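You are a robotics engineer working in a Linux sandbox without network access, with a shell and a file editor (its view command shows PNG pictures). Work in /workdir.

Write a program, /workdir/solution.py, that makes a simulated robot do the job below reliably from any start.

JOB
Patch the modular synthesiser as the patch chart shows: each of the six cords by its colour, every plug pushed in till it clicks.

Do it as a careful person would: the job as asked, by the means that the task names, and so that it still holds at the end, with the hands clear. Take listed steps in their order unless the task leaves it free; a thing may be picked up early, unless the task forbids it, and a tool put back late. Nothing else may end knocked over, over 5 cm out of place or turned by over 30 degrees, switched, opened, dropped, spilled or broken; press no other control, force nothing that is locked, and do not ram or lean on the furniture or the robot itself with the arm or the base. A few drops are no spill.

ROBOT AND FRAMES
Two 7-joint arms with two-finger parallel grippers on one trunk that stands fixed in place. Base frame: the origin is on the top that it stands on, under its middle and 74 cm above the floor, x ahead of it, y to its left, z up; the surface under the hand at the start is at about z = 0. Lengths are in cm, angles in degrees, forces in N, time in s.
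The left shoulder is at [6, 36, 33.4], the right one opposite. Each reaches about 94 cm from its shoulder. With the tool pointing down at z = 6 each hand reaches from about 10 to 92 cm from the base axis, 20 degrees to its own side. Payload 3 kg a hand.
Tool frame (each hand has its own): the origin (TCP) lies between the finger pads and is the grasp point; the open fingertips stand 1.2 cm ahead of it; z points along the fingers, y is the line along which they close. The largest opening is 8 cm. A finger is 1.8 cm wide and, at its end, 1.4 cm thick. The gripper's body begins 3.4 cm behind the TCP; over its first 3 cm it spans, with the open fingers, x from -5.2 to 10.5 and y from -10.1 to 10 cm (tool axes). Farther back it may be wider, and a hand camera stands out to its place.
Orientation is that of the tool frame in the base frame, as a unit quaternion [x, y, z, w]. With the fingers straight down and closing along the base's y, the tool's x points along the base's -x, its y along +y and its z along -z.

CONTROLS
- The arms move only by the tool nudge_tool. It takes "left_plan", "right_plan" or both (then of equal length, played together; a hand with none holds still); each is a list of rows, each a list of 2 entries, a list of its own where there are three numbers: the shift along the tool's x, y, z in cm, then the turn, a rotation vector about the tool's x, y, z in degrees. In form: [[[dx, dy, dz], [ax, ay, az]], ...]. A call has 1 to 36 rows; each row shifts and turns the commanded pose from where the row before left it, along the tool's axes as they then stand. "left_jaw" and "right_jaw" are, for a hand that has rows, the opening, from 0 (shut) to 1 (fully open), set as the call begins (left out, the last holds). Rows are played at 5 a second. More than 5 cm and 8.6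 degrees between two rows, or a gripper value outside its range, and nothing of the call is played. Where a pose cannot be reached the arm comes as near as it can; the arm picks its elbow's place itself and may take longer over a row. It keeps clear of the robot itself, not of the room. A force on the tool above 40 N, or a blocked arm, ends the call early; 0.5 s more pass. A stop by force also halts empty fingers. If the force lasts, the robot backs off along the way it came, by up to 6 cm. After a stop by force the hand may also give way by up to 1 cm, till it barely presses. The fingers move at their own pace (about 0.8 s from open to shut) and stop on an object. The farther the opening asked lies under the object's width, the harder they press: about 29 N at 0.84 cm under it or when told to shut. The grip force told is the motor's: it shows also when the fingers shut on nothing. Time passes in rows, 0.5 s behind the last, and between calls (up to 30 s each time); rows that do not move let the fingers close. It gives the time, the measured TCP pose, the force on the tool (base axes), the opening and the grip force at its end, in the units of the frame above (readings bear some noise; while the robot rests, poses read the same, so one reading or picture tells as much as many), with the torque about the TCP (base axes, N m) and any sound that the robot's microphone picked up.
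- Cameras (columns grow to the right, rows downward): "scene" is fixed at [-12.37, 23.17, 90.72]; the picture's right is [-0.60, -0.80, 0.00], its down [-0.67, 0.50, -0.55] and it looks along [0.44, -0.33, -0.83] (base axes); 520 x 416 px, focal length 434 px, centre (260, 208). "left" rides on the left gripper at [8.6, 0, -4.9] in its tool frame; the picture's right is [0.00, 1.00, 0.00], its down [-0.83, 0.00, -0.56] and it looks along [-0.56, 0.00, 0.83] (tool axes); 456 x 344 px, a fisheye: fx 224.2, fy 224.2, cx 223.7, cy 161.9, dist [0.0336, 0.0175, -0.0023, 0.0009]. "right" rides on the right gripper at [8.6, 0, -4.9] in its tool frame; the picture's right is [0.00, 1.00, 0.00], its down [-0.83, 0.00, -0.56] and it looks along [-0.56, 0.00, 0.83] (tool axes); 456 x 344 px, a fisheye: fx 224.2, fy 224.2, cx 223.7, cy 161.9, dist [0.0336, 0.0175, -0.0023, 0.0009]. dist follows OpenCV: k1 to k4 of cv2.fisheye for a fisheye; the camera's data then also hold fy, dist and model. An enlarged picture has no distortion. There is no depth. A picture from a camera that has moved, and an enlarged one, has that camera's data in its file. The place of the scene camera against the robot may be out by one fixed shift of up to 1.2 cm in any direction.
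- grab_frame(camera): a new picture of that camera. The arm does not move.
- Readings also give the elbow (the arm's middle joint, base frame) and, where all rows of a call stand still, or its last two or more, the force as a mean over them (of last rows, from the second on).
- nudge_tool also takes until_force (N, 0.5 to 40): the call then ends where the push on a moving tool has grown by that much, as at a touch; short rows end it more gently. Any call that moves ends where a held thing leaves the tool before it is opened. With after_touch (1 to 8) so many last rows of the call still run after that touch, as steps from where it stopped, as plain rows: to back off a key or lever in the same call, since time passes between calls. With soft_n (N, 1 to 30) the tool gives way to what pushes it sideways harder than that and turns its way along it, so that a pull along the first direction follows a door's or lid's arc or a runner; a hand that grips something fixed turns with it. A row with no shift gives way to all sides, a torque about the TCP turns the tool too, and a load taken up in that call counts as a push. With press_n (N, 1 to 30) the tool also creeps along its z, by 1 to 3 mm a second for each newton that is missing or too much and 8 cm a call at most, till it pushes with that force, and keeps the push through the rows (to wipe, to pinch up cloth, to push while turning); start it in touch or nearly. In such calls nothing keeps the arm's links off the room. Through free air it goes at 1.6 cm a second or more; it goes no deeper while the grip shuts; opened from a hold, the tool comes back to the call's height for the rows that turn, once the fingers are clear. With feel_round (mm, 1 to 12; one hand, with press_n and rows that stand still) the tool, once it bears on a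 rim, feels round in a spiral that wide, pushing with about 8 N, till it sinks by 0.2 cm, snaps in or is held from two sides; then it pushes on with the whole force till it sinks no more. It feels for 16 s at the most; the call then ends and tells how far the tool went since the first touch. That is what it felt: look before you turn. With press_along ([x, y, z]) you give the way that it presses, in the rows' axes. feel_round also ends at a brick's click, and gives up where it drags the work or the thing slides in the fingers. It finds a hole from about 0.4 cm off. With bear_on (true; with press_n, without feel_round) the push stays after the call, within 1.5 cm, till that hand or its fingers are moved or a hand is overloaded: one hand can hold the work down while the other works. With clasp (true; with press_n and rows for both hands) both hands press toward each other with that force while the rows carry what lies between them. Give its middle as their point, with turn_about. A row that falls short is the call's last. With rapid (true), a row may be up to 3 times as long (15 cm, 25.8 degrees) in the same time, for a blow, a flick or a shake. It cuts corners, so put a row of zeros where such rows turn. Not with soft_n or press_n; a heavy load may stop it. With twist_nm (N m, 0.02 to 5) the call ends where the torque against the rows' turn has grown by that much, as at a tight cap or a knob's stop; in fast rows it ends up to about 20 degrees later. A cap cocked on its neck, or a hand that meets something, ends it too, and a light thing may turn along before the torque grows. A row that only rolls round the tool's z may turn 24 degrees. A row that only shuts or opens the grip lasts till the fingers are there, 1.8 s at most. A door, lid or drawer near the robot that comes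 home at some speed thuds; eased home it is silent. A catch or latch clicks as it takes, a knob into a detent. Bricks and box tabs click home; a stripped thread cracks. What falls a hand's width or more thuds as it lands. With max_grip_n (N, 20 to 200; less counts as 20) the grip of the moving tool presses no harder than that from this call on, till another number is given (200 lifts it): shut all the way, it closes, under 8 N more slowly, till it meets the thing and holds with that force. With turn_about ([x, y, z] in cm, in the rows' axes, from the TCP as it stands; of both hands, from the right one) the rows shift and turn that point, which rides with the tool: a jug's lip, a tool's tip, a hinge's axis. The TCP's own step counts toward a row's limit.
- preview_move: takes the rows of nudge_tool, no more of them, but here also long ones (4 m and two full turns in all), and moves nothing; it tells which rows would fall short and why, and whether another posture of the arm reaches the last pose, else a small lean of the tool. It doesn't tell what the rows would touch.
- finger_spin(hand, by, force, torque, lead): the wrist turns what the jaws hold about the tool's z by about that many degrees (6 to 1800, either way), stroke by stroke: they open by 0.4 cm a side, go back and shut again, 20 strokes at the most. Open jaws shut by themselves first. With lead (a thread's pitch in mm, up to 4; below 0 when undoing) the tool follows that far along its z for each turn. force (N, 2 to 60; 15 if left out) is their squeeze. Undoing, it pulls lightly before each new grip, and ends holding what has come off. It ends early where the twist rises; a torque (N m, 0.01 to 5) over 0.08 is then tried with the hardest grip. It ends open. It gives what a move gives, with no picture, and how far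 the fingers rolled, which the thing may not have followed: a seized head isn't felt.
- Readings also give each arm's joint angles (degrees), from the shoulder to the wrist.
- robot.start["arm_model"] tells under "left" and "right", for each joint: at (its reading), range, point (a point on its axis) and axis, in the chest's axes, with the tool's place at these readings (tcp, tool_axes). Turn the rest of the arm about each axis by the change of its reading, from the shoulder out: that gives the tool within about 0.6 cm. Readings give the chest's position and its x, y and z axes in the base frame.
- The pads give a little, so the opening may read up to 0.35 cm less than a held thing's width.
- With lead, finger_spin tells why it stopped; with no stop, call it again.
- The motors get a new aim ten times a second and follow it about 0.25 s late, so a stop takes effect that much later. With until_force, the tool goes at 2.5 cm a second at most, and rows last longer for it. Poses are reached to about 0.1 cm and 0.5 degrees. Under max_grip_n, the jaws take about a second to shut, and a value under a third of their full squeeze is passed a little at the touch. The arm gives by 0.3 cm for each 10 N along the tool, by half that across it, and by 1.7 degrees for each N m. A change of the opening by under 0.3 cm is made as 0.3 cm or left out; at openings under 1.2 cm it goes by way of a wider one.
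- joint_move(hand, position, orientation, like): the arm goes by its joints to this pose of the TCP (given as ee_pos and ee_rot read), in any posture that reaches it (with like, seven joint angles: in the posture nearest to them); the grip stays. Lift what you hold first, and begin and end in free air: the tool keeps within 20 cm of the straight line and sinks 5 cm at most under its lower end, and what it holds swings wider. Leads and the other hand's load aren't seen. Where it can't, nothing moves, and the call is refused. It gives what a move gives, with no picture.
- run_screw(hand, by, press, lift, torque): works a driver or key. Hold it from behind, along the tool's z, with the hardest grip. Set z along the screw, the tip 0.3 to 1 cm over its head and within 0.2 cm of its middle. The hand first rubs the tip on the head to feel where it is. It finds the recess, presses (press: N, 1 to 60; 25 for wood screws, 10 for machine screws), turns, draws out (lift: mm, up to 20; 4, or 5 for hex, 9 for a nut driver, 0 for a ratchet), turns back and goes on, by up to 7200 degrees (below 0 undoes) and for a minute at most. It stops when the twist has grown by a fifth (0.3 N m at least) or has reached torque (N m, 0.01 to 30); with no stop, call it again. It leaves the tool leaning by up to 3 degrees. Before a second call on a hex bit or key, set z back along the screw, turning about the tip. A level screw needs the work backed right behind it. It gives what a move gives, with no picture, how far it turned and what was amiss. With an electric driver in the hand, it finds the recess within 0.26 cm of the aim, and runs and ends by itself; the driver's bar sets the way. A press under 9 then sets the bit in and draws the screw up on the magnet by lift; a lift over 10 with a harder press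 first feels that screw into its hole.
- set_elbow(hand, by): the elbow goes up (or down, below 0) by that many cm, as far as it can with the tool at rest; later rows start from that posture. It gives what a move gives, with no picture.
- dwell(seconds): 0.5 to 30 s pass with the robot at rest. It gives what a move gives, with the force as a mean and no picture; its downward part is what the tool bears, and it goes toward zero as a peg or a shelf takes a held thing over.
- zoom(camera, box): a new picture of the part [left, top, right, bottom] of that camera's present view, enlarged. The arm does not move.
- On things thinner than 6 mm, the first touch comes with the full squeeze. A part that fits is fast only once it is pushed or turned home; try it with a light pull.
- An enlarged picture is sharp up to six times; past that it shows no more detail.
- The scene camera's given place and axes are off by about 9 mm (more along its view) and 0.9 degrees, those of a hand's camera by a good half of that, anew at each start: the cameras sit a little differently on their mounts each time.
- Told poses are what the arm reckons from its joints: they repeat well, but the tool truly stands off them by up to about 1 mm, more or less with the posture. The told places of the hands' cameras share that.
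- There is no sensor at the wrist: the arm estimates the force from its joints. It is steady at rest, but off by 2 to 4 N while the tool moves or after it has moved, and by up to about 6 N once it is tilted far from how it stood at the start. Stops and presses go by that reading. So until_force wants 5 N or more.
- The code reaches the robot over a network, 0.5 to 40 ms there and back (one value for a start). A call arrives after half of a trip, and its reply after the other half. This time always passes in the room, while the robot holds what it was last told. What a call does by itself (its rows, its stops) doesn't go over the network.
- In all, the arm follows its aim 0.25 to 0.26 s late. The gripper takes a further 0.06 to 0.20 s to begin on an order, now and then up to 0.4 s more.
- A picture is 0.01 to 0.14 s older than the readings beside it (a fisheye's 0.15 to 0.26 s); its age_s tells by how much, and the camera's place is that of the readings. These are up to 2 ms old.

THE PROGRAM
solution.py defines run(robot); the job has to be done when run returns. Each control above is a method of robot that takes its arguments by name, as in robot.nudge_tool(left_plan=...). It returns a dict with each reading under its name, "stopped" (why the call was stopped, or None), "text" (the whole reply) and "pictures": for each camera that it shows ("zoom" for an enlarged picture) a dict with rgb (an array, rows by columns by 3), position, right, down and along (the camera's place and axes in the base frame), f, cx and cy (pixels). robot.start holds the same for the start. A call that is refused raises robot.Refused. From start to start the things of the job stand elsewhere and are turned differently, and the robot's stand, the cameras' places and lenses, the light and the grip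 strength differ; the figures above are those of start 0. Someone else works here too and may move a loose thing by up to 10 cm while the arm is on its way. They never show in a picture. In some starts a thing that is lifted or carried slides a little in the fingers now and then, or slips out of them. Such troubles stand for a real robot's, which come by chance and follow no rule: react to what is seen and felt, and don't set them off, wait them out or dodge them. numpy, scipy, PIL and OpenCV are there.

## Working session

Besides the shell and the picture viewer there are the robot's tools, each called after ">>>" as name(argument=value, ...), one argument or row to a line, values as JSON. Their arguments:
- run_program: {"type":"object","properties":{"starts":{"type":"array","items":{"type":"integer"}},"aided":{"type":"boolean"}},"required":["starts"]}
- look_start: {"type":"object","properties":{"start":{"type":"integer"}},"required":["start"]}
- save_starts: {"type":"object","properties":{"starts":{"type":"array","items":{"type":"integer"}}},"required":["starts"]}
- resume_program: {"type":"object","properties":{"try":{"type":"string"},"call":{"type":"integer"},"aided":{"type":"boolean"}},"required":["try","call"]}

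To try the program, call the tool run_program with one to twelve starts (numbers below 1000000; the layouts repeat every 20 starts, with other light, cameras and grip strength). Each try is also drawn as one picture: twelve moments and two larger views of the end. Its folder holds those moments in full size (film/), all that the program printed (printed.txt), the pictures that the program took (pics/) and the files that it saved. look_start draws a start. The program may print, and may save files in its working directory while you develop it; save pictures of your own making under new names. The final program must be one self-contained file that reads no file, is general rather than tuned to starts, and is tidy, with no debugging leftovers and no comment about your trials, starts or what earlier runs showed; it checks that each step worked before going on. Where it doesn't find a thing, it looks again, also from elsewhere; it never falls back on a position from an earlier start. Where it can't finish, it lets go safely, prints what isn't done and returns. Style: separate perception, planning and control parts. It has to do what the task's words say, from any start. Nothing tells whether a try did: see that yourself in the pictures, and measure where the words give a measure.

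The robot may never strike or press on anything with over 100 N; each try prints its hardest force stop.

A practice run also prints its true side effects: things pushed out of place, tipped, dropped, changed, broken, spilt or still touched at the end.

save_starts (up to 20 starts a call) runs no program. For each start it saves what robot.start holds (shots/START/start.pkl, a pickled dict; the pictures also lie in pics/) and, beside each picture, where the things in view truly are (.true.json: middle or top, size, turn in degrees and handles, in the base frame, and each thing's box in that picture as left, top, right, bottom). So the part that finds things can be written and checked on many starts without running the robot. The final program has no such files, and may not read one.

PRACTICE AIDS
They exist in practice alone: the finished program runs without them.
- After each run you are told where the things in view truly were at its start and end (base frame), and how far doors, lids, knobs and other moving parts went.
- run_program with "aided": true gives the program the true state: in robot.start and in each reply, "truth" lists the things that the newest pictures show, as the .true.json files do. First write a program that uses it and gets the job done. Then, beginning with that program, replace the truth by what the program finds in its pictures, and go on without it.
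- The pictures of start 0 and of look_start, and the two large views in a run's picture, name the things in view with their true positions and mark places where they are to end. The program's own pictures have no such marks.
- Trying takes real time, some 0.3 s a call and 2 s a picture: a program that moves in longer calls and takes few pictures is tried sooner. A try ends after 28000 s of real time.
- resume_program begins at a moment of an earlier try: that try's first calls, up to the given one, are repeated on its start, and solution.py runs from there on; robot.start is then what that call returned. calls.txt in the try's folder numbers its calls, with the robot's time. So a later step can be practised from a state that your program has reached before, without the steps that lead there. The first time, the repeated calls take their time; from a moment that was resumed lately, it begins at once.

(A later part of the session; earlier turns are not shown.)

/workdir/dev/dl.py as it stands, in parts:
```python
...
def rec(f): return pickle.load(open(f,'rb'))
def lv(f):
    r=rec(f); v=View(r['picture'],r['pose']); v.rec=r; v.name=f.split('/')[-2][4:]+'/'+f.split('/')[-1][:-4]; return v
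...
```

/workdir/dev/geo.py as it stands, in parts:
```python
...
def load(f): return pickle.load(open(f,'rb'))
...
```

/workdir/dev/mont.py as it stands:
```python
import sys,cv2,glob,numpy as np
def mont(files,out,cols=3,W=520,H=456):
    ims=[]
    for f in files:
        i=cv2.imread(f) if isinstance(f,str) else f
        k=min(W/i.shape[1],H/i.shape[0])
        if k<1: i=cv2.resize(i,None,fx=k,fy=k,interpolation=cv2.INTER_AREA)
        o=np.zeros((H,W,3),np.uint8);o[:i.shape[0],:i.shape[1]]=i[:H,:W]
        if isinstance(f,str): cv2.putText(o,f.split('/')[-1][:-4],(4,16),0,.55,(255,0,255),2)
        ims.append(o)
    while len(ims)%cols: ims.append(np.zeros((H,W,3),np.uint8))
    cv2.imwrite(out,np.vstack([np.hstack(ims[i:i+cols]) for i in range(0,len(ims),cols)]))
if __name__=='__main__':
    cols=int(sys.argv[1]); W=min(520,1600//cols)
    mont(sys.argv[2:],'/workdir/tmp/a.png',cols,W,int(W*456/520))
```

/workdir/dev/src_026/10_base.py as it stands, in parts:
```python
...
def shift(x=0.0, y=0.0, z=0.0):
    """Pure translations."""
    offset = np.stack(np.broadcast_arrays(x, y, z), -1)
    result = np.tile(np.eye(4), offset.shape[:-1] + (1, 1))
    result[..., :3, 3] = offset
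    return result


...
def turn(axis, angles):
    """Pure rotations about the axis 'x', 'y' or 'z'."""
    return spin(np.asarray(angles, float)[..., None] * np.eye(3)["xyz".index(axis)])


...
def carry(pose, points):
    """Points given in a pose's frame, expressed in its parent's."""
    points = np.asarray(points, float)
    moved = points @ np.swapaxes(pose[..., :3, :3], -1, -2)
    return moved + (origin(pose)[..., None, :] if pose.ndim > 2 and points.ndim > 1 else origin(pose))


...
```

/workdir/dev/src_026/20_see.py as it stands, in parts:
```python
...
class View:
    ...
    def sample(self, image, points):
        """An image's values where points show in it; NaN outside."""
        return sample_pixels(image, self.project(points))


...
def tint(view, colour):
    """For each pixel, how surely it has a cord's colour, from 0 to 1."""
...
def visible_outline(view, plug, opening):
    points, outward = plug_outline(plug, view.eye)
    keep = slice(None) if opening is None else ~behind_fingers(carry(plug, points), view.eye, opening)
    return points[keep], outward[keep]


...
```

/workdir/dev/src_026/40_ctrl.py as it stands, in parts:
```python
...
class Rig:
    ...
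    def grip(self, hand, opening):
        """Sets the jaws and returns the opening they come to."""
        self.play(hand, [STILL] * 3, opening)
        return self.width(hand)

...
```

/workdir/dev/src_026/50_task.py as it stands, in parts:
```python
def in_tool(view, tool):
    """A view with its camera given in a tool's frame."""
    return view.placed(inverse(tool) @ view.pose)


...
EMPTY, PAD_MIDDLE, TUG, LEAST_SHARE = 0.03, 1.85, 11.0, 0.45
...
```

```bash
cd /workdir/dev; python3 t30.py 024 025 026 >/dev/null; cat > t33.py <<'E'
# pivot of the held plug by the own camera, held vs aim
from dl import *
sol.log=lambda *a:0
def pivot(view,colour,grip,opening):
    angles=np.arange(-30,30.1,0.5)
    poses=grip@shift(z=-PAD_MIDDLE)@turn('y',angles)@shift(z=PAD_MIDDLE)
    image=cv2.GaussianBlur(tint(view,colour).astype(np.float32),(0,0),2)
    sc=[]
    for p in poses:
        P,O=visible_outline(view,p,opening); k=P[:,2]>-0.9; P,O=P[k],O[k]
        a,b=(view.sample(image,carry(p,P+s*O)) for s in (-0.07,0.07)); sc.append(np.nanmean(a-b))
    sc=np.array(sc); return angles[sc.argmax()],sc.max()
rows=pickle.load(open('/workdir/tmp/aims.pkl','rb')); res=[]
for r in rows:
    d=os.path.dirname(r['f']); num=int(os.path.basename(r['f'])[1:4]); h=r['hand']
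    fs=glob.glob(d+'/v%03d_held_%s.pkl'%(num-1,h))
    if not fs: continue
    a=lv(r['f']); b=lv(fs[0]); n=a.rec['note']; o=[]
    for v in (b,a):
        v.cast=v.rec['cast']; o+=pivot(in_tool(v,v.rec['tools'][h]),n['colour'],n['grip'],v.rec['widths'][h])
    res.append((r['f'][14:-4],n['colour'],r['jack'],r['peck'],r['tilt'],r['e'][0],*o))
pickle.dump(res,open('/workdir/tmp/piv.pkl','wb'))
for x in res:
    if abs(x[8]-x[6])>2.4 or x[4]>2: print(*x[:5],np.round(x[5:],2))
A=np.array([x[3:] for x in res],float); print(len(A),np.percentile(A[:,3],[2,10,50,90,98]),np.percentile(A[:,5],[2,10,50,90,98]),np.percentile(A[:,5]-A[:,3],[2,10,50,90,98]))
E
python3 t33.py
```

```text
024_start60/v028_aim_left green FILTER SWEEP 1.08 0 [ 0.03 -1.    0.91  2.    0.6 ]
024_start60/v038_aim_left green WOBBLE SINE 0.82 1 [ 0.   -1.5   0.84  1.5   0.4 ]
024_start60/v051_aim_left orange AMPLIFIER INPUT 0.9 1 [-0.   -1.5   0.89  5.5   0.66]
024_start60/v061_aim_left orange FILTER OUT 0.89 0 [-0.02 -1.5   0.88 11.5   0.6 ]
024_start60/v071_aim_left red OSCILLATOR PITCH 0.87 0 [-0.03 -3.    0.81  7.5   0.68]
024_start60/v081_aim_left red KEYS PITCH 0.74 2 [ 0.07 -1.5   0.94  2.    0.64]
024_start60/v091_aim_left yellow KEYS GATE 0.76 0 [-0.   -1.5   0.51  1.    0.74]
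024_start60/v101_aim_left yellow ENVELOPE GATE 0.78 1 [  0.02  -2.     0.84 -28.5    0.1 ]
024_start60/v111_aim_left blue OSCILLATOR TRIANGLE 0.82 0 [-0.03 -2.    0.62  0.5   0.25]
024_start60/v121_aim_left blue FILTER INPUT 1.03 0 [ 0.02 -1.    0.82  4.    0.62]
024_start61/v059_aim_left green WOBBLE SINE 0.85 0 [-0.05 -0.5   0.91  4.    0.28]
024_start61/v105_aim_left red OSCILLATOR PITCH 0.69 0 [ 0.02 -1.5   0.77  6.    0.57]
024_start61/v137_aim_left yellow ENVELOPE GATE 0.74 0 [ -0.02  -1.     0.85 -28.5    0.08]
024_start61/v150_aim_left blue OSCILLATOR TRIANGLE 0.76 1 [ 0.07 -3.    0.76  5.5   0.37]
024_start61/v160_aim_left blue FILTER INPUT 0.77 1 [-0.04 -2.5   0.81  1.    0.55]
024_start61/v182_aim_left purple ENVELOPE OUT 0.72 nan [  nan -1.    0.84 -4.5   0.45]
024_start61/v229_aim_left purple ENVELOPE OUT 0.81 nan [  nan -1.5   0.88 -8.5   0.61]
024_start61/v273_aim_left purple ENVELOPE OUT 0.91 nan [  nan -0.5   0.91 -8.    0.59]
024_start61/v285_aim_left purple ENVELOPE OUT 0.75 nan [  nan -1.    0.91 -3.5   0.71]
024_start62/v028_aim_right green FILTER SWEEP 0.76 1 [ 0.04 -0.5   0.92  2.    0.59]
024_start62/v038_aim_left green WOBBLE SINE 0.69 1 [  0.05  -0.5    0.88 -23.5    0.19]
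024_start62/v087_aim_right red OSCILLATOR PITCH 0.69 0 [-0.07 -1.5   0.82 -4.    0.75]
024_start62/v110_aim_right yellow ENVELOPE GATE 0.69 0 [  0.01  -1.5    0.83 -17.5    0.11]
024_start62/v123_aim_right blue FILTER INPUT 0.88 0 [ 0.01 -2.    0.86 -4.5   0.7 ]
024_start62/v153_aim_right purple ENVELOPE OUT 0.75 nan [  nan -1.    0.91 -5.5   0.44]
024_start63/v028_aim_left green WOBBLE SINE 0.73 1 [ 0.02 -2.    0.87 -4.5   0.49]
024_start63/v075_aim_left orange FILTER OUT 0.86 1 [  0.02  -1.5    0.84 -20.     0.51]
024_start63/v098_aim_right red OSCILLATOR PITCH 0.72 0 [ 0.03 -2.    0.76  4.    0.66]
024_start63/v123_aim_left red KEYS PITCH 0.78 1 [-0.03 -1.    0.87  4.5   0.57]
024_start63/v133_aim_left yellow KEYS GATE 0.82 3 [ 0.   -3.5   0.44 -5.    0.54]
024_start63/v143_aim_left yellow ENVELOPE GATE 0.72 0 [ -0.01  -1.5    0.85 -30.     0.13]
024_start63/v153_aim_left blue OSCILLATOR TRIANGLE 0.77 2 [-0.08 -2.    0.74 -4.5   0.28]
024_start63/v163_aim_left blue FILTER INPUT 0.75 0 [-0.03 -3.    0.58  0.5   0.65]
024_start63/v173_aim_left purple AMPLIFIER LEVEL 0.73 nan [  nan -1.5   0.82 -5.    0.56]
024_start64/v028_aim_left green FILTER SWEEP 1.3 1 [-0.01 -1.    0.83 -4.5   0.66]
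024_start64/v061_aim_left orange FILTER OUT 0.82 0 [-0.01  0.    0.85 25.5   0.41]
024_start64/v071_aim_left red OSCILLATOR PITCH 0.7 1 [ 0.03 -2.    0.91  2.    0.72]
024_start64/v098_aim_left red OSCILLATOR PITCH 0.72 0 [0.01 0.   0.83 3.5  0.65]
024_start64/v118_aim_left yellow KEYS GATE 0.73 1 [ 0.03 -1.    0.91 -5.    0.66]
024_start64/v128_aim_left yellow ENVELOPE GATE 0.9 1 [ -0.    -1.     0.88 -27.     0.13]
024_start64/v138_aim_left blue OSCILLATOR TRIANGLE 1.39 3 [ 0.08 -1.5   0.83  1.    0.27]
024_start64/v161_aim_left purple AMPLIFIER LEVEL 1.42 nan [  nan -1.5   0.86  2.    0.74]
024_start66/v034_aim_left green WOBBLE SINE 0.82 1 [  0.02  -0.5    0.84 -29.     0.09]
024_start66/v077_aim_left orange FILTER OUT 0.76 0 [ -0.04  -1.     0.88 -30.     0.5 ]
024_start66/v147_aim_left yellow ENVELOPE GATE 1.31 0 [  0.02  -1.     0.24 -18.     0.1 ]
024_start66/v163_aim_left blue OSCILLATOR TRIANGLE 1.6 0 [0.   1.   0.46 6.5  0.09]
024_start66/v173_aim_left blue FILTER INPUT 0.85 2 [ 0.03 -1.    0.8   5.5   0.63]
024_start66/v196_aim_left purple ENVELOPE OUT 1.33 nan [  nan -1.5   0.88 -6.    0.72]
024_start66/v210_aim_left green WOBBLE SINE 0.68 1 [-0.06 -2.    0.86 -9.    0.34]
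024_start66/v223_aim_left orange FILTER OUT 1.22 11 [-0.25 -0.5   0.89 -8.5   0.52]
024_start66/v233_aim_left orange AMPLIFIER INPUT 1.3 1 [-0.04 -2.    0.85 -6.    0.57]
024_start66/v257_aim_left orange FILTER OUT 0.73 0 [-0.06 -1.5   0.92  2.5   0.63]
024_start66/v267_aim_left orange AMPLIFIER INPUT 0.84 4 [-0.13 -1.5   0.89 30.    0.23]
024_start67/v028_aim_right green FILTER SWEEP 0.86 1 [  0.04 -26.     0.4   -0.5    0.52]
024_start67/v091_aim_left orange FILTER OUT 0.76 1 [-0.01 -1.5   0.9   1.    0.61]
024_start67/v132_aim_left red OSCILLATOR PITCH 0.65 0 [-0.03 -1.    0.92  2.5   0.71]
024_start67/v142_aim_left yellow KEYS GATE 0.71 0 [-0.02 -1.    0.62 -4.    0.66]
024_start67/v152_aim_left yellow ENVELOPE GATE 0.82 0 [ -0.04  -1.5    0.53 -18.     0.14]
024_start67/v165_aim_left blue OSCILLATOR TRIANGLE 1.35 4 [  0.02  -1.5    0.28 -30.     0.14]
024_start67/v181_aim_left blue FILTER INPUT 0.8 1 [-0.02 -2.    0.8  -7.    0.63]
024_start67/v191_aim_right blue OSCILLATOR TRIANGLE 0.75 0 [-0.07 -2.    0.83 -6.    0.17]
024_start67/v211_aim_left purple ENVELOPE OUT 0.74 nan [  nan -1.5   0.92 -4.5   0.71]
024_start68/v038_aim_left green WOBBLE SINE 0.7 1 [ -0.    -1.     0.85 -21.5    0.17]
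024_start68/v074_aim_right red OSCILLATOR PITCH 0.8 0 [-0.   -2.    0.66  5.5   0.58]
024_start68/v107_aim_left yellow ENVELOPE GATE 0.76 0 [  0.04  -3.     0.79 -11.5    0.12]
024_start68/v130_aim_left blue FILTER INPUT 0.83 2 [-0.   -2.    0.85  5.5   0.64]
024_start68/v143_aim_left purple AMPLIFIER LEVEL 0.82 nan [  nan -2.    0.89  3.    0.68]
024_start68/v156_aim_left purple ENVELOPE OUT 0.85 nan [  nan -1.    0.94 -4.    0.63]
024_start69/v051_aim_left orange AMPLIFIER INPUT 0.92 0 [-0.04 -1.5   0.9   2.    0.63]
024_start69/v081_aim_left red OSCILLATOR PITCH 0.79 0 [-0.04 -1.    0.84  3.    0.68]
024_start69/v101_aim_left yellow ENVELOPE GATE 1.37 0 [-0.04 -1.    0.89  5.    0.06]
024_start69/v111_aim_left blue OSCILLATOR TRIANGLE 0.78 1 [ -0.05  -1.5    0.79 -25.5    0.1 ]
024_start69/v121_aim_left blue FILTER INPUT 1.33 0 [-0.11 -2.    0.73 -5.5   0.69]
024_start69/v131_aim_left purple AMPLIFIER LEVEL 0.85 nan [  nan -2.    0.87  2.5   0.65]
024_start69/v144_aim_left purple AMPLIFIER LEVEL 0.82 nan [  nan -1.    0.92  6.5   0.7 ]
024_start69/v154_aim_left purple ENVELOPE OUT 0.73 nan [  nan -1.5   0.9  -5.    0.64]
024_start71/v144_aim_left yellow ENVELOPE GATE 0.82 1 [ -0.01  -1.     0.88 -28.     0.13]
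024_start71/v154_aim_left blue OSCILLATOR TRIANGLE 0.65 1 [ -0.07  -3.     0.66 -29.     0.24]
024_start74/v038_aim_left green WOBBLE SINE 0.71 0 [-0.07 -1.    0.92 -4.5   0.34]
024_start74/v051_aim_right orange FILTER OUT 0.74 1 [-0.01 -1.    0.91  1.5   0.73]
024_start74/v155_aim_right blue OSCILLATOR TRIANGLE 0.77 1 [ -0.02  -2.     0.81 -18.     0.16]
024_start74/v165_aim_left purple AMPLIFIER LEVEL 1.35 nan [  nan -1.5   0.39 -6.    0.39]
024_start74/v289_aim_right yellow ENVELOPE GATE 0.81 3 [  0.06  -2.     0.92 -30.     0.08]
024_start78/v038_aim_left green WOBBLE SINE 0.71 1 [ 0.05 -0.5   0.88 -4.    0.49]
024_start78/v061_aim_left orange FILTER OUT 0.82 1 [-0.02 -1.5   0.89  2.5   0.52]
024_start78/v074_aim_left red KEYS PITCH 0.65 0 [ 0.01 -1.    0.91 -5.    0.68]
024_start78/v097_aim_left yellow KEYS GATE 0.81 1 [-0.01 -1.5   0.91 -4.    0.63]
024_start78/v107_aim_left yellow ENVELOPE GATE 0.92 0 [  0.01  -2.5    0.55 -20.     0.17]
025_start81/v028_aim_left green FILTER SWEEP 0.81 1 [ 0.04 -1.5   0.89  4.    0.59]
025_start81/v041_aim_left green WOBBLE SINE 0.78 1 [ 0.04 -2.    0.88  1.5   0.3 ]
025_start81/v054_aim_left orange AMPLIFIER INPUT 1.46 1 [-0.06 -2.    0.83  4.    0.62]
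025_start81/v067_aim_left orange FILTER OUT 0.86 0 [ 0.06 -0.5   0.85  7.5   0.45]
025_start81/v080_aim_left red KEYS PITCH 0.76 1 [ 0.03 -1.5   0.91  4.    0.6 ]
025_start81/v090_aim_left red OSCILLATOR PITCH 0.82 0 [ 0.06 -2.    0.89  4.5   0.72]
025_start81/v110_aim_left yellow ENVELOPE GATE 0.87 1 [  0.13  -1.     0.94 -22.5    0.09]
025_start81/v133_aim_left blue FILTER INPUT 0.86 1 [ 0.04 -2.    0.49  1.5   0.52]
025_start81/v170_aim_left purple AMPLIFIER LEVEL 0.72 nan [  nan -1.5   0.87  5.    0.57]
025_start81/v199_aim_left purple AMPLIFIER LEVEL 0.76 nan [  nan -2.    0.9  13.    0.52]
025_start81/v212_aim_left purple ENVELOPE OUT 1.59 nan [ nan 0.   0.94 2.5  0.68]
025_start85/v028_aim_left green FILTER SWEEP 0.79 4 [ 0.06 -1.5   0.84  3.    0.59]
025_start85/v044_aim_left green WOBBLE SINE 0.98 1 [ 0.   -1.5   0.84  1.5   0.3 ]
025_start85/v057_aim_left orange AMPLIFIER INPUT 0.95 0 [-0.08 -1.5   0.76  2.5   0.62]
025_start85/v067_aim_left orange FILTER OUT 0.86 0 [-0.   -2.    0.83  2.    0.58]
025_start85/v107_aim_left yellow ENVELOPE GATE 0.82 0 [-0.05 -1.5   0.77 -9.    0.14]
025_start85/v120_aim_left blue OSCILLATOR TRIANGLE 0.91 1 [ -0.03  20.5    0.42 -23.5    0.14]
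025_start86/v028_aim_left green FILTER SWEEP 0.78 1 [-0.04 -1.    0.59  1.5   0.4 ]
025_start86/v051_aim_left green FILTER SWEEP 0.76 0 [-0.06 -2.5   0.85  1.5   0.58]
025_start86/v076_aim_left orange AMPLIFIER INPUT 0.86 0 [-0.01 -2.5   0.81  6.    0.63]
025_start86/v086_aim_left orange FILTER OUT 0.8 1 [-0.05 -1.5   0.84  5.    0.49]
025_start86/v099_aim_left red OSCILLATOR PITCH 0.77 0 [-0.07 -3.    0.67  1.    0.72]
025_start86/v112_aim_left red KEYS PITCH 0.8 1 [-0.   -2.5   0.7   3.5   0.67]
025_start86/v125_aim_left yellow KEYS GATE 0.73 0 [-0.05 -3.    0.46  2.    0.68]
025_start86/v135_aim_left yellow ENVELOPE GATE 0.76 0 [-0.05 -1.5   0.73  4.5   0.2 ]
025_start86/v145_aim_left blue OSCILLATOR TRIANGLE 0.72 1 [ 0.02 -2.5   0.85  2.    0.37]
025_start86/v155_aim_left blue FILTER INPUT 0.88 0 [ 0.02 -3.    0.77  2.5   0.7 ]
025_start86/v165_aim_left purple AMPLIFIER LEVEL 0.93 nan [  nan -1.    0.85  4.5   0.69]
025_start86/v180_aim_left purple AMPLIFIER LEVEL 0.73 nan [  nan -1.5   0.85 -4.5   0.59]
025_start90/v028_aim_left green WOBBLE SINE 1.32 0 [ 0.02 -1.5   0.88 -5.    0.41]
025_start90/v044_aim_left green FILTER SWEEP 0.72 0 [-0.03 -1.    0.92 -4.    0.51]
025_start90/v083_aim_left red OSCILLATOR PITCH 0.7 0 [-0.03 -0.5   0.95 -3.    0.64]
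025_start90/v116_aim_left yellow ENVELOPE GATE 1.31 1 [ -0.08  -2.5    0.69 -26.5    0.12]
025_start90/v129_aim_left blue OSCILLATOR TRIANGLE 0.93 1 [  0.05  19.5    0.35 -30.     0.16]
025_start90/v183_aim_left red KEYS PITCH 1.35 0 [-0.01 -3.    0.81  1.    0.52]
025_start90/v193_aim_left red OSCILLATOR PITCH 0.76 1 [-0.05 -2.    0.75  4.    0.43]
025_start92/v028_aim_left green FILTER SWEEP 0.73 0 [ 0.06 -3.    0.84  1.5   0.55]
025_start92/v051_aim_left orange AMPLIFIER INPUT 0.96 1 [ 0.06 -1.5   0.87  1.5   0.55]
025_start92/v087_aim_left red OSCILLATOR PITCH 0.79 3 [ 0.03 -1.    0.92  7.5   0.73]
025_start92/v107_aim_left yellow ENVELOPE GATE 0.7 1 [ -0.01  -2.     0.52 -10.5    0.15]
025_start92/v117_aim_left blue OSCILLATOR TRIANGLE 0.82 0 [ 0.06 -2.5   0.8   1.5   0.25]
025_start92/v127_aim_left blue FILTER INPUT 0.85 1 [ 0.02 -1.    0.8   2.    0.65]
025_start92/v140_aim_left purple AMPLIFIER LEVEL 0.86 nan [  nan -1.5   0.89  3.5   0.7 ]
025_start92/v150_aim_left purple ENVELOPE OUT 0.79 nan [  nan -2.    0.83  4.    0.62]
025_start93/v028_aim_left green WOBBLE SINE 0.88 3 [ 0.05 -1.5   0.83  2.5   0.42]
025_start93/v057_aim_left orange AMPLIFIER INPUT 0.82 4 [ 0.02 -1.5   0.87  5.    0.65]
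025_start93/v083_aim_left red OSCILLATOR PITCH 1.5 2 [-0.01 -1.    0.75 11.    0.63]
025_start93/v093_aim_left red KEYS PITCH 0.75 0 [-0.05 -1.5   0.77  1.    0.51]
025_start93/v106_aim_left yellow KEYS GATE 0.78 1 [-0.07 -5.    0.63 -1.    0.57]
025_start93/v116_aim_left yellow ENVELOPE GATE 1.46 5 [  0.05  -1.     0.61 -17.     0.14]
025_start93/v129_aim_left blue OSCILLATOR TRIANGLE 0.8 0 [ -0.03  -2.     0.78 -30.     0.28]
025_start93/v165_aim_left purple ENVELOPE OUT 0.82 nan [  nan -2.    0.91 -4.5   0.67]
025_start94/v038_aim_left green WOBBLE SINE 0.74 1 [  0.03  -1.     0.9  -24.5    0.13]
025_start94/v061_aim_left orange FILTER OUT 0.95 1 [-0.08 -1.    0.86  2.5   0.58]
025_start94/v113_aim_right yellow ENVELOPE GATE 0.77 0 [ 0.01 -1.5   0.88 -9.5   0.23]
025_start94/v133_aim_right blue OSCILLATOR TRIANGLE 0.77 1 [ -0.03  -2.     0.82 -21.     0.24]
025_start94/v153_aim_right purple ENVELOPE OUT 0.9 nan [  nan -1.    0.91 -5.    0.58]
025_start95/v028_aim_left green FILTER SWEEP 1.43 0 [ 0.02 -0.5   0.82  5.    0.49]
025_start95/v054_aim_left orange AMPLIFIER INPUT 0.87 1 [-0.   -1.    0.9   6.    0.53]
025_start95/v064_aim_left orange FILTER OUT 0.94 1 [ 0.04 -2.5   0.9   4.5   0.63]
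025_start95/v087_aim_left red OSCILLATOR PITCH 0.79 0 [-0.03 -2.5   0.86  0.5   0.75]
025_start95/v107_aim_left yellow ENVELOPE GATE 1.3 1 [  0.01 -18.     0.26 -28.     0.07]
025_start95/v120_aim_left blue OSCILLATOR TRIANGLE 0.89 0 [ -0.04  -1.5    0.82 -18.     0.06]
025_start95/v140_aim_left purple AMPLIFIER LEVEL 0.88 nan [  nan -0.5   0.89  5.    0.66]
025_start96/v028_aim_left green FILTER SWEEP 0.73 0 [ 0.05 -1.5   0.88  2.    0.65]
025_start96/v038_aim_left green WOBBLE SINE 0.77 1 [-0.05 -2.5   0.86  2.5   0.52]
025_start96/v048_aim_left orange AMPLIFIER INPUT 0.74 1 [-0.04 -2.    0.8   2.5   0.66]
025_start96/v058_aim_left orange FILTER OUT 0.79 0 [-0.03 -2.    0.75  4.    0.65]
025_start96/v094_aim_left yellow KEYS GATE 0.7 0 [-0.06 -1.5   0.76  1.    0.68]
025_start96/v104_aim_left yellow ENVELOPE GATE 0.84 1 [-0.02 -1.    0.76 -3.5   0.13]
025_start96/v114_aim_left blue OSCILLATOR TRIANGLE 0.76 0 [ -0.04  -2.5    0.72 -28.5    0.19]
025_start96/v124_aim_left blue FILTER INPUT 0.88 0 [ 0.02 -4.    0.51  0.    0.69]
025_start96/v134_aim_left purple AMPLIFIER LEVEL 0.81 nan [  nan -2.    0.88  3.    0.73]
025_start97/v028_aim_left green FILTER SWEEP 0.78 1 [-0.03 -2.5   0.88  1.    0.6 ]
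025_start97/v038_aim_left green WOBBLE SINE 1.45 5 [ 0.1  -1.5   0.83 10.    0.33]
025_start97/v057_aim_left green WOBBLE SINE 0.76 1 [ -0.03  -1.     0.64 -30.     0.19]
025_start97/v077_aim_left orange FILTER OUT 0.84 0 [ 0.03 -1.5   0.87  4.5   0.58]
025_start97/v103_aim_left red KEYS PITCH 0.91 0 [-0.01 -1.5   0.91  1.5   0.66]
025_start97/v113_aim_left yellow KEYS GATE 0.73 1 [ 0.02  1.5   0.44 -5.5   0.71]
025_start97/v123_aim_left yellow ENVELOPE GATE 1.41 2 [ -0.02  -1.     0.74 -30.     0.12]
025_start97/v133_aim_left blue OSCILLATOR TRIANGLE 0.89 0 [ -0.01  -1.5    0.82 -15.5    0.22]
025_start97/v156_aim_left purple AMPLIFIER LEVEL 0.97 nan [  nan -1.5   0.68  2.    0.72]
025_start98/v031_aim_left green FILTER SWEEP 0.81 0 [ 0.03 -1.    0.91  6.    0.56]
025_start98/v041_aim_left green WOBBLE SINE 0.85 0 [ 0.01 -2.    0.92  1.    0.44]
025_start98/v063_aim_left orange AMPLIFIER INPUT 0.83 0 [-0.06 -1.    0.92  5.5   0.65]
025_start98/v073_aim_left orange FILTER OUT 0.84 1 [ 0.02 -1.    0.78  7.5   0.61]
025_start98/v086_aim_left red KEYS PITCH 1.42 2 [-0.01 -1.    0.89  2.    0.62]
025_start98/v099_aim_left red OSCILLATOR PITCH 0.71 0 [-0.03 -2.    0.89  0.5   0.74]
025_start98/v122_aim_left yellow ENVELOPE GATE 0.82 0 [ 0.05 -2.5   0.68 -7.    0.13]
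025_start98/v135_aim_left blue OSCILLATOR TRIANGLE 0.74 0 [-0.02 -2.5   0.82  6.    0.16]
025_start99/v028_aim_left green FILTER SWEEP 0.89 0 [-0.05 -0.5   0.9  10.    0.5 ]
025_start99/v044_aim_left green WOBBLE SINE 1.02 3 [-0.01  0.    0.5  27.5   0.15]
025_start99/v060_aim_left orange FILTER OUT 0.95 4 [-0.08 -1.5   0.92 19.5   0.55]
025_start99/v070_aim_left orange AMPLIFIER INPUT 0.85 1 [-0.03 -1.5   0.92  8.    0.59]
025_start99/v083_aim_left red OSCILLATOR PITCH 0.79 0 [-0.07 -1.    0.87  1.5   0.7 ]
025_start99/v110_aim_left red OSCILLATOR PITCH 0.78 0 [-0.08 -1.    0.91  3.5   0.75]
025_start99/v123_aim_left yellow KEYS GATE 0.79 2 [-0.09 -3.    0.77  0.5   0.7 ]
025_start99/v143_aim_left blue OSCILLATOR TRIANGLE 0.73 1 [ 0.01 -1.5   0.89 -4.    0.1 ]
025_start99/v166_aim_left purple AMPLIFIER LEVEL 0.81 nan [  nan -0.5   0.9   3.    0.66]
026_start101/v050_aim_left green WOBBLE SINE 0.85 1 [-0.05  0.    0.71 -4.    0.28]
026_start101/v064_aim_left orange AMPLIFIER INPUT 0.8 2 [-0.04 -1.5   0.89  5.    0.65]
026_start101/v074_aim_left orange FILTER OUT 1.52 6 [ 0.04 -1.    0.88 12.5   0.64]
026_start101/v101_aim_left orange AMPLIFIER INPUT 0.8 1 [-0.01 -1.    0.88  4.    0.65]
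026_start101/v114_aim_left orange FILTER OUT 0.83 1 [-0.02 -2.5   0.85  8.5   0.41]
026_start101/v152_aim_left yellow KEYS GATE 0.8 2 [ 0.03 -1.5   0.88  2.5   0.72]
026_start101/v162_aim_left yellow ENVELOPE GATE 0.8 3 [ -0.02  -2.     0.57 -30.     0.12]
026_start101/v179_aim_left blue OSCILLATOR TRIANGLE 0.85 1 [-0.02 -1.    0.85 -3.5   0.18]
026_start101/v189_aim_left blue FILTER INPUT 1.04 6 [-0.02 -1.    0.79 -1.5   0.63]
026_start101/v203_aim_left purple AMPLIFIER LEVEL 0.84 nan [ nan 0.   0.89 5.5  0.6 ]
026_start101/v213_aim_left purple ENVELOPE OUT 0.86 nan [  nan -0.5   0.79 -3.    0.63]
026_start102/v101_aim_right yellow KEYS GATE 1.0 1 [ 0.04 -1.5   0.9  -4.5   0.53]
026_start102/v111_aim_right yellow ENVELOPE GATE 0.81 0 [ 0.02 -1.5   0.86 -7.5   0.15]
026_start102/v135_aim_right blue OSCILLATOR TRIANGLE 0.79 0 [  0.06  -2.5    0.85 -22.     0.22]
026_start102/v146_aim_left purple AMPLIFIER LEVEL 0.81 nan [  nan -1.    0.92  6.    0.7 ]
026_start103/v071_aim_left orange FILTER OUT 1.01 0 [ 0.01 -2.5   0.82  2.5   0.68]
026_start103/v116_aim_left yellow ENVELOPE GATE 0.88 1 [ -0.01  -2.     0.76 -30.     0.16]
026_start103/v127_aim_left blue OSCILLATOR TRIANGLE 0.79 0 [ 0.   -3.    0.74  1.    0.23]
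026_start103/v137_aim_left blue FILTER INPUT 0.74 0 [-0.04 -2.    0.85  3.5   0.61]
026_start103/v158_aim_left purple ENVELOPE OUT 0.85 nan [  nan -1.    0.87 -6.    0.6 ]
026_start104/v029_aim_left green FILTER SWEEP 0.75 1 [-0.1  -0.5   0.87  3.5   0.6 ]
026_start104/v039_aim_left green WOBBLE SINE 0.88 1 [-0.05 -0.5   0.85  3.    0.4 ]
026_start104/v053_aim_left orange AMPLIFIER INPUT 0.87 1 [-0.02 -1.5   0.91  6.    0.62]
026_start104/v063_aim_left orange FILTER OUT 0.86 1 [ 0.03 -1.5   0.85  2.5   0.55]
026_start104/v075_aim_left red OSCILLATOR PITCH 0.79 3 [0.04 0.5  0.76 4.   0.74]
026_start104/v096_aim_left yellow KEYS GATE 1.29 1 [-0.02 -1.5   0.88 -4.    0.76]
026_start104/v106_aim_left yellow ENVELOPE GATE 0.77 0 [  0.05  -1.5    0.83 -25.5    0.1 ]
026_start104/v117_aim_left blue OSCILLATOR TRIANGLE 0.7 1 [ -0.01  -1.     0.81 -23.     0.15]
026_start106/v035_aim_left green FILTER SWEEP 0.93 1 [ 0.03 -1.    0.88  2.5   0.55]
026_start106/v045_aim_right green WOBBLE SINE 0.7 1 [  0.05  -1.5    0.72 -30.     0.18]
026_start106/v061_aim_left orange AMPLIFIER INPUT 0.82 0 [ 0.05 -2.    0.81  9.5   0.6 ]
026_start106/v074_aim_left orange FILTER OUT 0.86 1 [ 0.07 -1.5   0.79 12.    0.57]
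026_start106/v085_aim_left red OSCILLATOR PITCH 0.73 1 [ 0.09 -2.    0.89  5.5   0.64]
026_start106/v095_aim_left red KEYS PITCH 0.73 2 [ 0.06 -2.5   0.9   3.5   0.52]
026_start106/v119_aim_left yellow ENVELOPE GATE 0.78 0 [ 0.04 -1.5   0.8  -8.5   0.11]
026_start106/v140_aim_left blue FILTER INPUT 0.9 1 [ 0.02 -2.5   0.83  6.5   0.55]
026_start106/v151_aim_left purple AMPLIFIER LEVEL 0.84 nan [  nan -1.    0.91 13.    0.49]
026_start106/v161_aim_left purple ENVELOPE OUT 0.8 nan [  nan -1.    0.85  1.5   0.47]
026_start107/v036_aim_left green FILTER SWEEP 1.31 4 [ 0.06 -1.5   0.9   2.5   0.67]
026_start107/v046_aim_left green WOBBLE SINE 0.86 1 [-0.03 -1.    0.76  7.5   0.47]
026_start107/v060_aim_left orange FILTER OUT 0.88 1 [ 0.06 -2.    0.82  6.    0.68]
026_start107/v070_aim_left orange AMPLIFIER INPUT 0.88 0 [-0.04 -2.    0.84  8.5   0.49]
026_start107/v096_aim_left red OSCILLATOR PITCH 0.73 1 [-0.02 -3.5   0.77  1.5   0.74]
026_start107/v117_aim_left yellow ENVELOPE GATE 0.71 1 [-0.   -1.5   0.76 -6.5   0.2 ]
026_start107/v128_aim_left blue OSCILLATOR TRIANGLE 0.82 1 [-0.05 -3.    0.76  2.5   0.32]
026_start107/v138_aim_left blue FILTER INPUT 0.75 1 [-0.03 -2.5   0.64  5.5   0.63]
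026_start107/v149_aim_left purple AMPLIFIER LEVEL 0.8 nan [  nan -2.    0.81  5.    0.62]
026_start108/v029_aim_left green FILTER SWEEP 0.96 3 [ 0.03 -2.5   0.83 11.5   0.51]
026_start108/v039_aim_left green WOBBLE SINE 0.87 1 [-0.   -1.5   0.87  2.    0.3 ]
026_start108/v053_aim_left orange AMPLIFIER INPUT 0.95 0 [ 0.02 -1.5   0.81  6.5   0.65]
026_start108/v063_aim_left orange FILTER OUT 0.81 1 [-0.   -1.5   0.91 13.    0.58]
026_start108/v077_aim_left red KEYS PITCH 0.76 1 [-0.05 -2.    0.83  1.5   0.61]
026_start108/v101_aim_left yellow KEYS GATE 0.77 1 [-0.01 -0.5   0.64  2.    0.69]
026_start108/v125_aim_left blue OSCILLATOR TRIANGLE 0.87 1 [  0.03  -3.5    0.78 -26.5    0.18]
026_start108/v135_aim_left blue FILTER INPUT 1.04 1 [-0.   -2.5   0.8   2.    0.65]
026_start108/v149_aim_left purple AMPLIFIER LEVEL 1.46 nan [  nan -1.    0.87  9.5   0.65]
026_start108/v210_aim_left purple AMPLIFIER LEVEL 0.84 nan [  nan -3.    0.85  8.    0.63]
026_start110/v030_aim_left green FILTER SWEEP 1.37 1 [-0.04 -2.5   0.85 -5.5   0.56]
026_start110/v040_aim_left green WOBBLE SINE 0.82 0 [-0.04 -1.5   0.84 -5.5   0.61]
026_start110/v054_aim_left orange AMPLIFIER INPUT 0.94 3 [ 0.08 -1.5   0.86 -1.    0.74]
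026_start110/v112_aim_left yellow ENVELOPE GATE 0.81 1 [  0.02  -1.5    0.79 -17.     0.1 ]
026_start110/v126_aim_left blue OSCILLATOR TRIANGLE 0.79 0 [ -0.02  -6.5    0.39 -24.5    0.19]
026_start111/v030_aim_left green FILTER SWEEP 0.82 6 [ 0.07 -2.5   0.77 -0.5   0.65]
026_start111/v040_aim_left green WOBBLE SINE 1.4 1 [ 0.02 -0.5   0.86 -5.    0.38]
026_start111/v072_aim_left orange AMPLIFIER INPUT 0.69 1 [-0.02 -2.    0.91 -4.5   0.76]
026_start111/v086_aim_left red KEYS PITCH 1.36 3 [ 0.04 -1.    0.75  2.    0.65]
026_start111/v096_aim_left red OSCILLATOR PITCH 1.3 1 [-0.05 -1.    0.8   1.5   0.56]
026_start111/v107_aim_left yellow KEYS GATE 1.37 0 [-0.02 -1.5   0.72  1.5   0.54]
026_start111/v120_aim_left yellow ENVELOPE GATE 0.9 2 [  0.04  -1.5    0.75 -30.     0.15]
026_start111/v144_aim_left blue FILTER INPUT 0.72 0 [ 0.03 -2.    0.54 -4.5   0.63]
026_start114/v029_aim_left green FILTER SWEEP 0.79 1 [-0.03 -1.5   0.87 -5.    0.58]
026_start114/v059_aim_left orange FILTER OUT 0.76 0 [ 0.03 -1.    0.84  2.5   0.43]
026_start114/v126_aim_right yellow ENVELOPE GATE 0.82 1 [ 0.06 -2.    0.85 -7.5   0.14]
026_start114/v150_aim_right blue OSCILLATOR TRIANGLE 0.83 4 [  0.05  -2.     0.73 -25.     0.25]
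026_start118/v029_aim_left green FILTER SWEEP 0.79 1 [ 0.04 -1.5   0.8   1.5   0.59]
026_start118/v039_aim_left green WOBBLE SINE 0.74 1 [ 0.05 -1.5   0.87  2.5   0.39]
026_start118/v056_aim_left orange AMPLIFIER INPUT 0.79 1 [ 0.02 -0.5   0.82  5.    0.65]
026_start118/v066_aim_left orange FILTER OUT 0.94 1 [ 0.04 -1.    0.87 12.    0.58]
026_start118/v080_aim_left red OSCILLATOR PITCH 0.77 1 [ 0.03 -1.5   0.85  2.    0.73]
026_start118/v090_aim_left red KEYS PITCH 0.81 0 [ 0.05 -2.    0.85  7.5   0.6 ]
026_start118/v114_aim_left yellow ENVELOPE GATE 0.84 4 [-0.01 -1.    0.88 -1.5   0.2 ]
026_start118/v125_aim_left blue OSCILLATOR TRIANGLE 0.77 0 [ -0.01  -1.     0.76 -27.5    0.15]
026_start118/v135_aim_left blue FILTER INPUT 0.77 2 [ 0.04 -1.    0.81  6.5   0.66]
026_start118/v146_aim_left purple AMPLIFIER LEVEL 0.81 nan [  nan -1.5   0.85  6.    0.66]
026_start118/v156_aim_left purple ENVELOPE OUT 0.85 nan [  nan -2.5   0.87  0.    0.61]
026_start119/v032_aim_right green WOBBLE SINE 0.75 1 [ -0.01  -1.5    0.72 -25.     0.16]
026_start119/v042_aim_left green FILTER SWEEP 0.7 1 [ 0.02 -1.5   0.81 -5.5   0.58]
026_start119/v056_aim_left orange AMPLIFIER INPUT 1.29 1 [ 0.04 -1.5   0.89 -4.    0.76]
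026_start119/v097_aim_left red KEYS PITCH 1.29 1 [ 0.04 -1.    0.69 -3.5   0.65]
026_start119/v126_aim_right yellow ENVELOPE GATE 0.83 1 [  0.06  -1.     0.89 -13.5    0.1 ]
026_start119/v142_aim_right blue OSCILLATOR TRIANGLE 0.69 4 [  0.05  -2.     0.73 -28.5    0.19]
026_start119/v152_aim_left blue FILTER INPUT 0.75 3 [ 0.05 -2.    0.73  0.5   0.7 ]
026_start119/v163_aim_left purple AMPLIFIER LEVEL 1.35 nan [  nan -0.5   0.88  2.    0.59]
026_start119/v173_aim_left purple ENVELOPE OUT 0.77 nan [  nan -1.    0.89 -4.    0.67]
466 [-3.5 -2.5 -1.5 -0.5  0. ] [-30.   -14.5   -1.     5.5   11.85] [-28.35 -11.25   0.5    7.    13.5 ]
```

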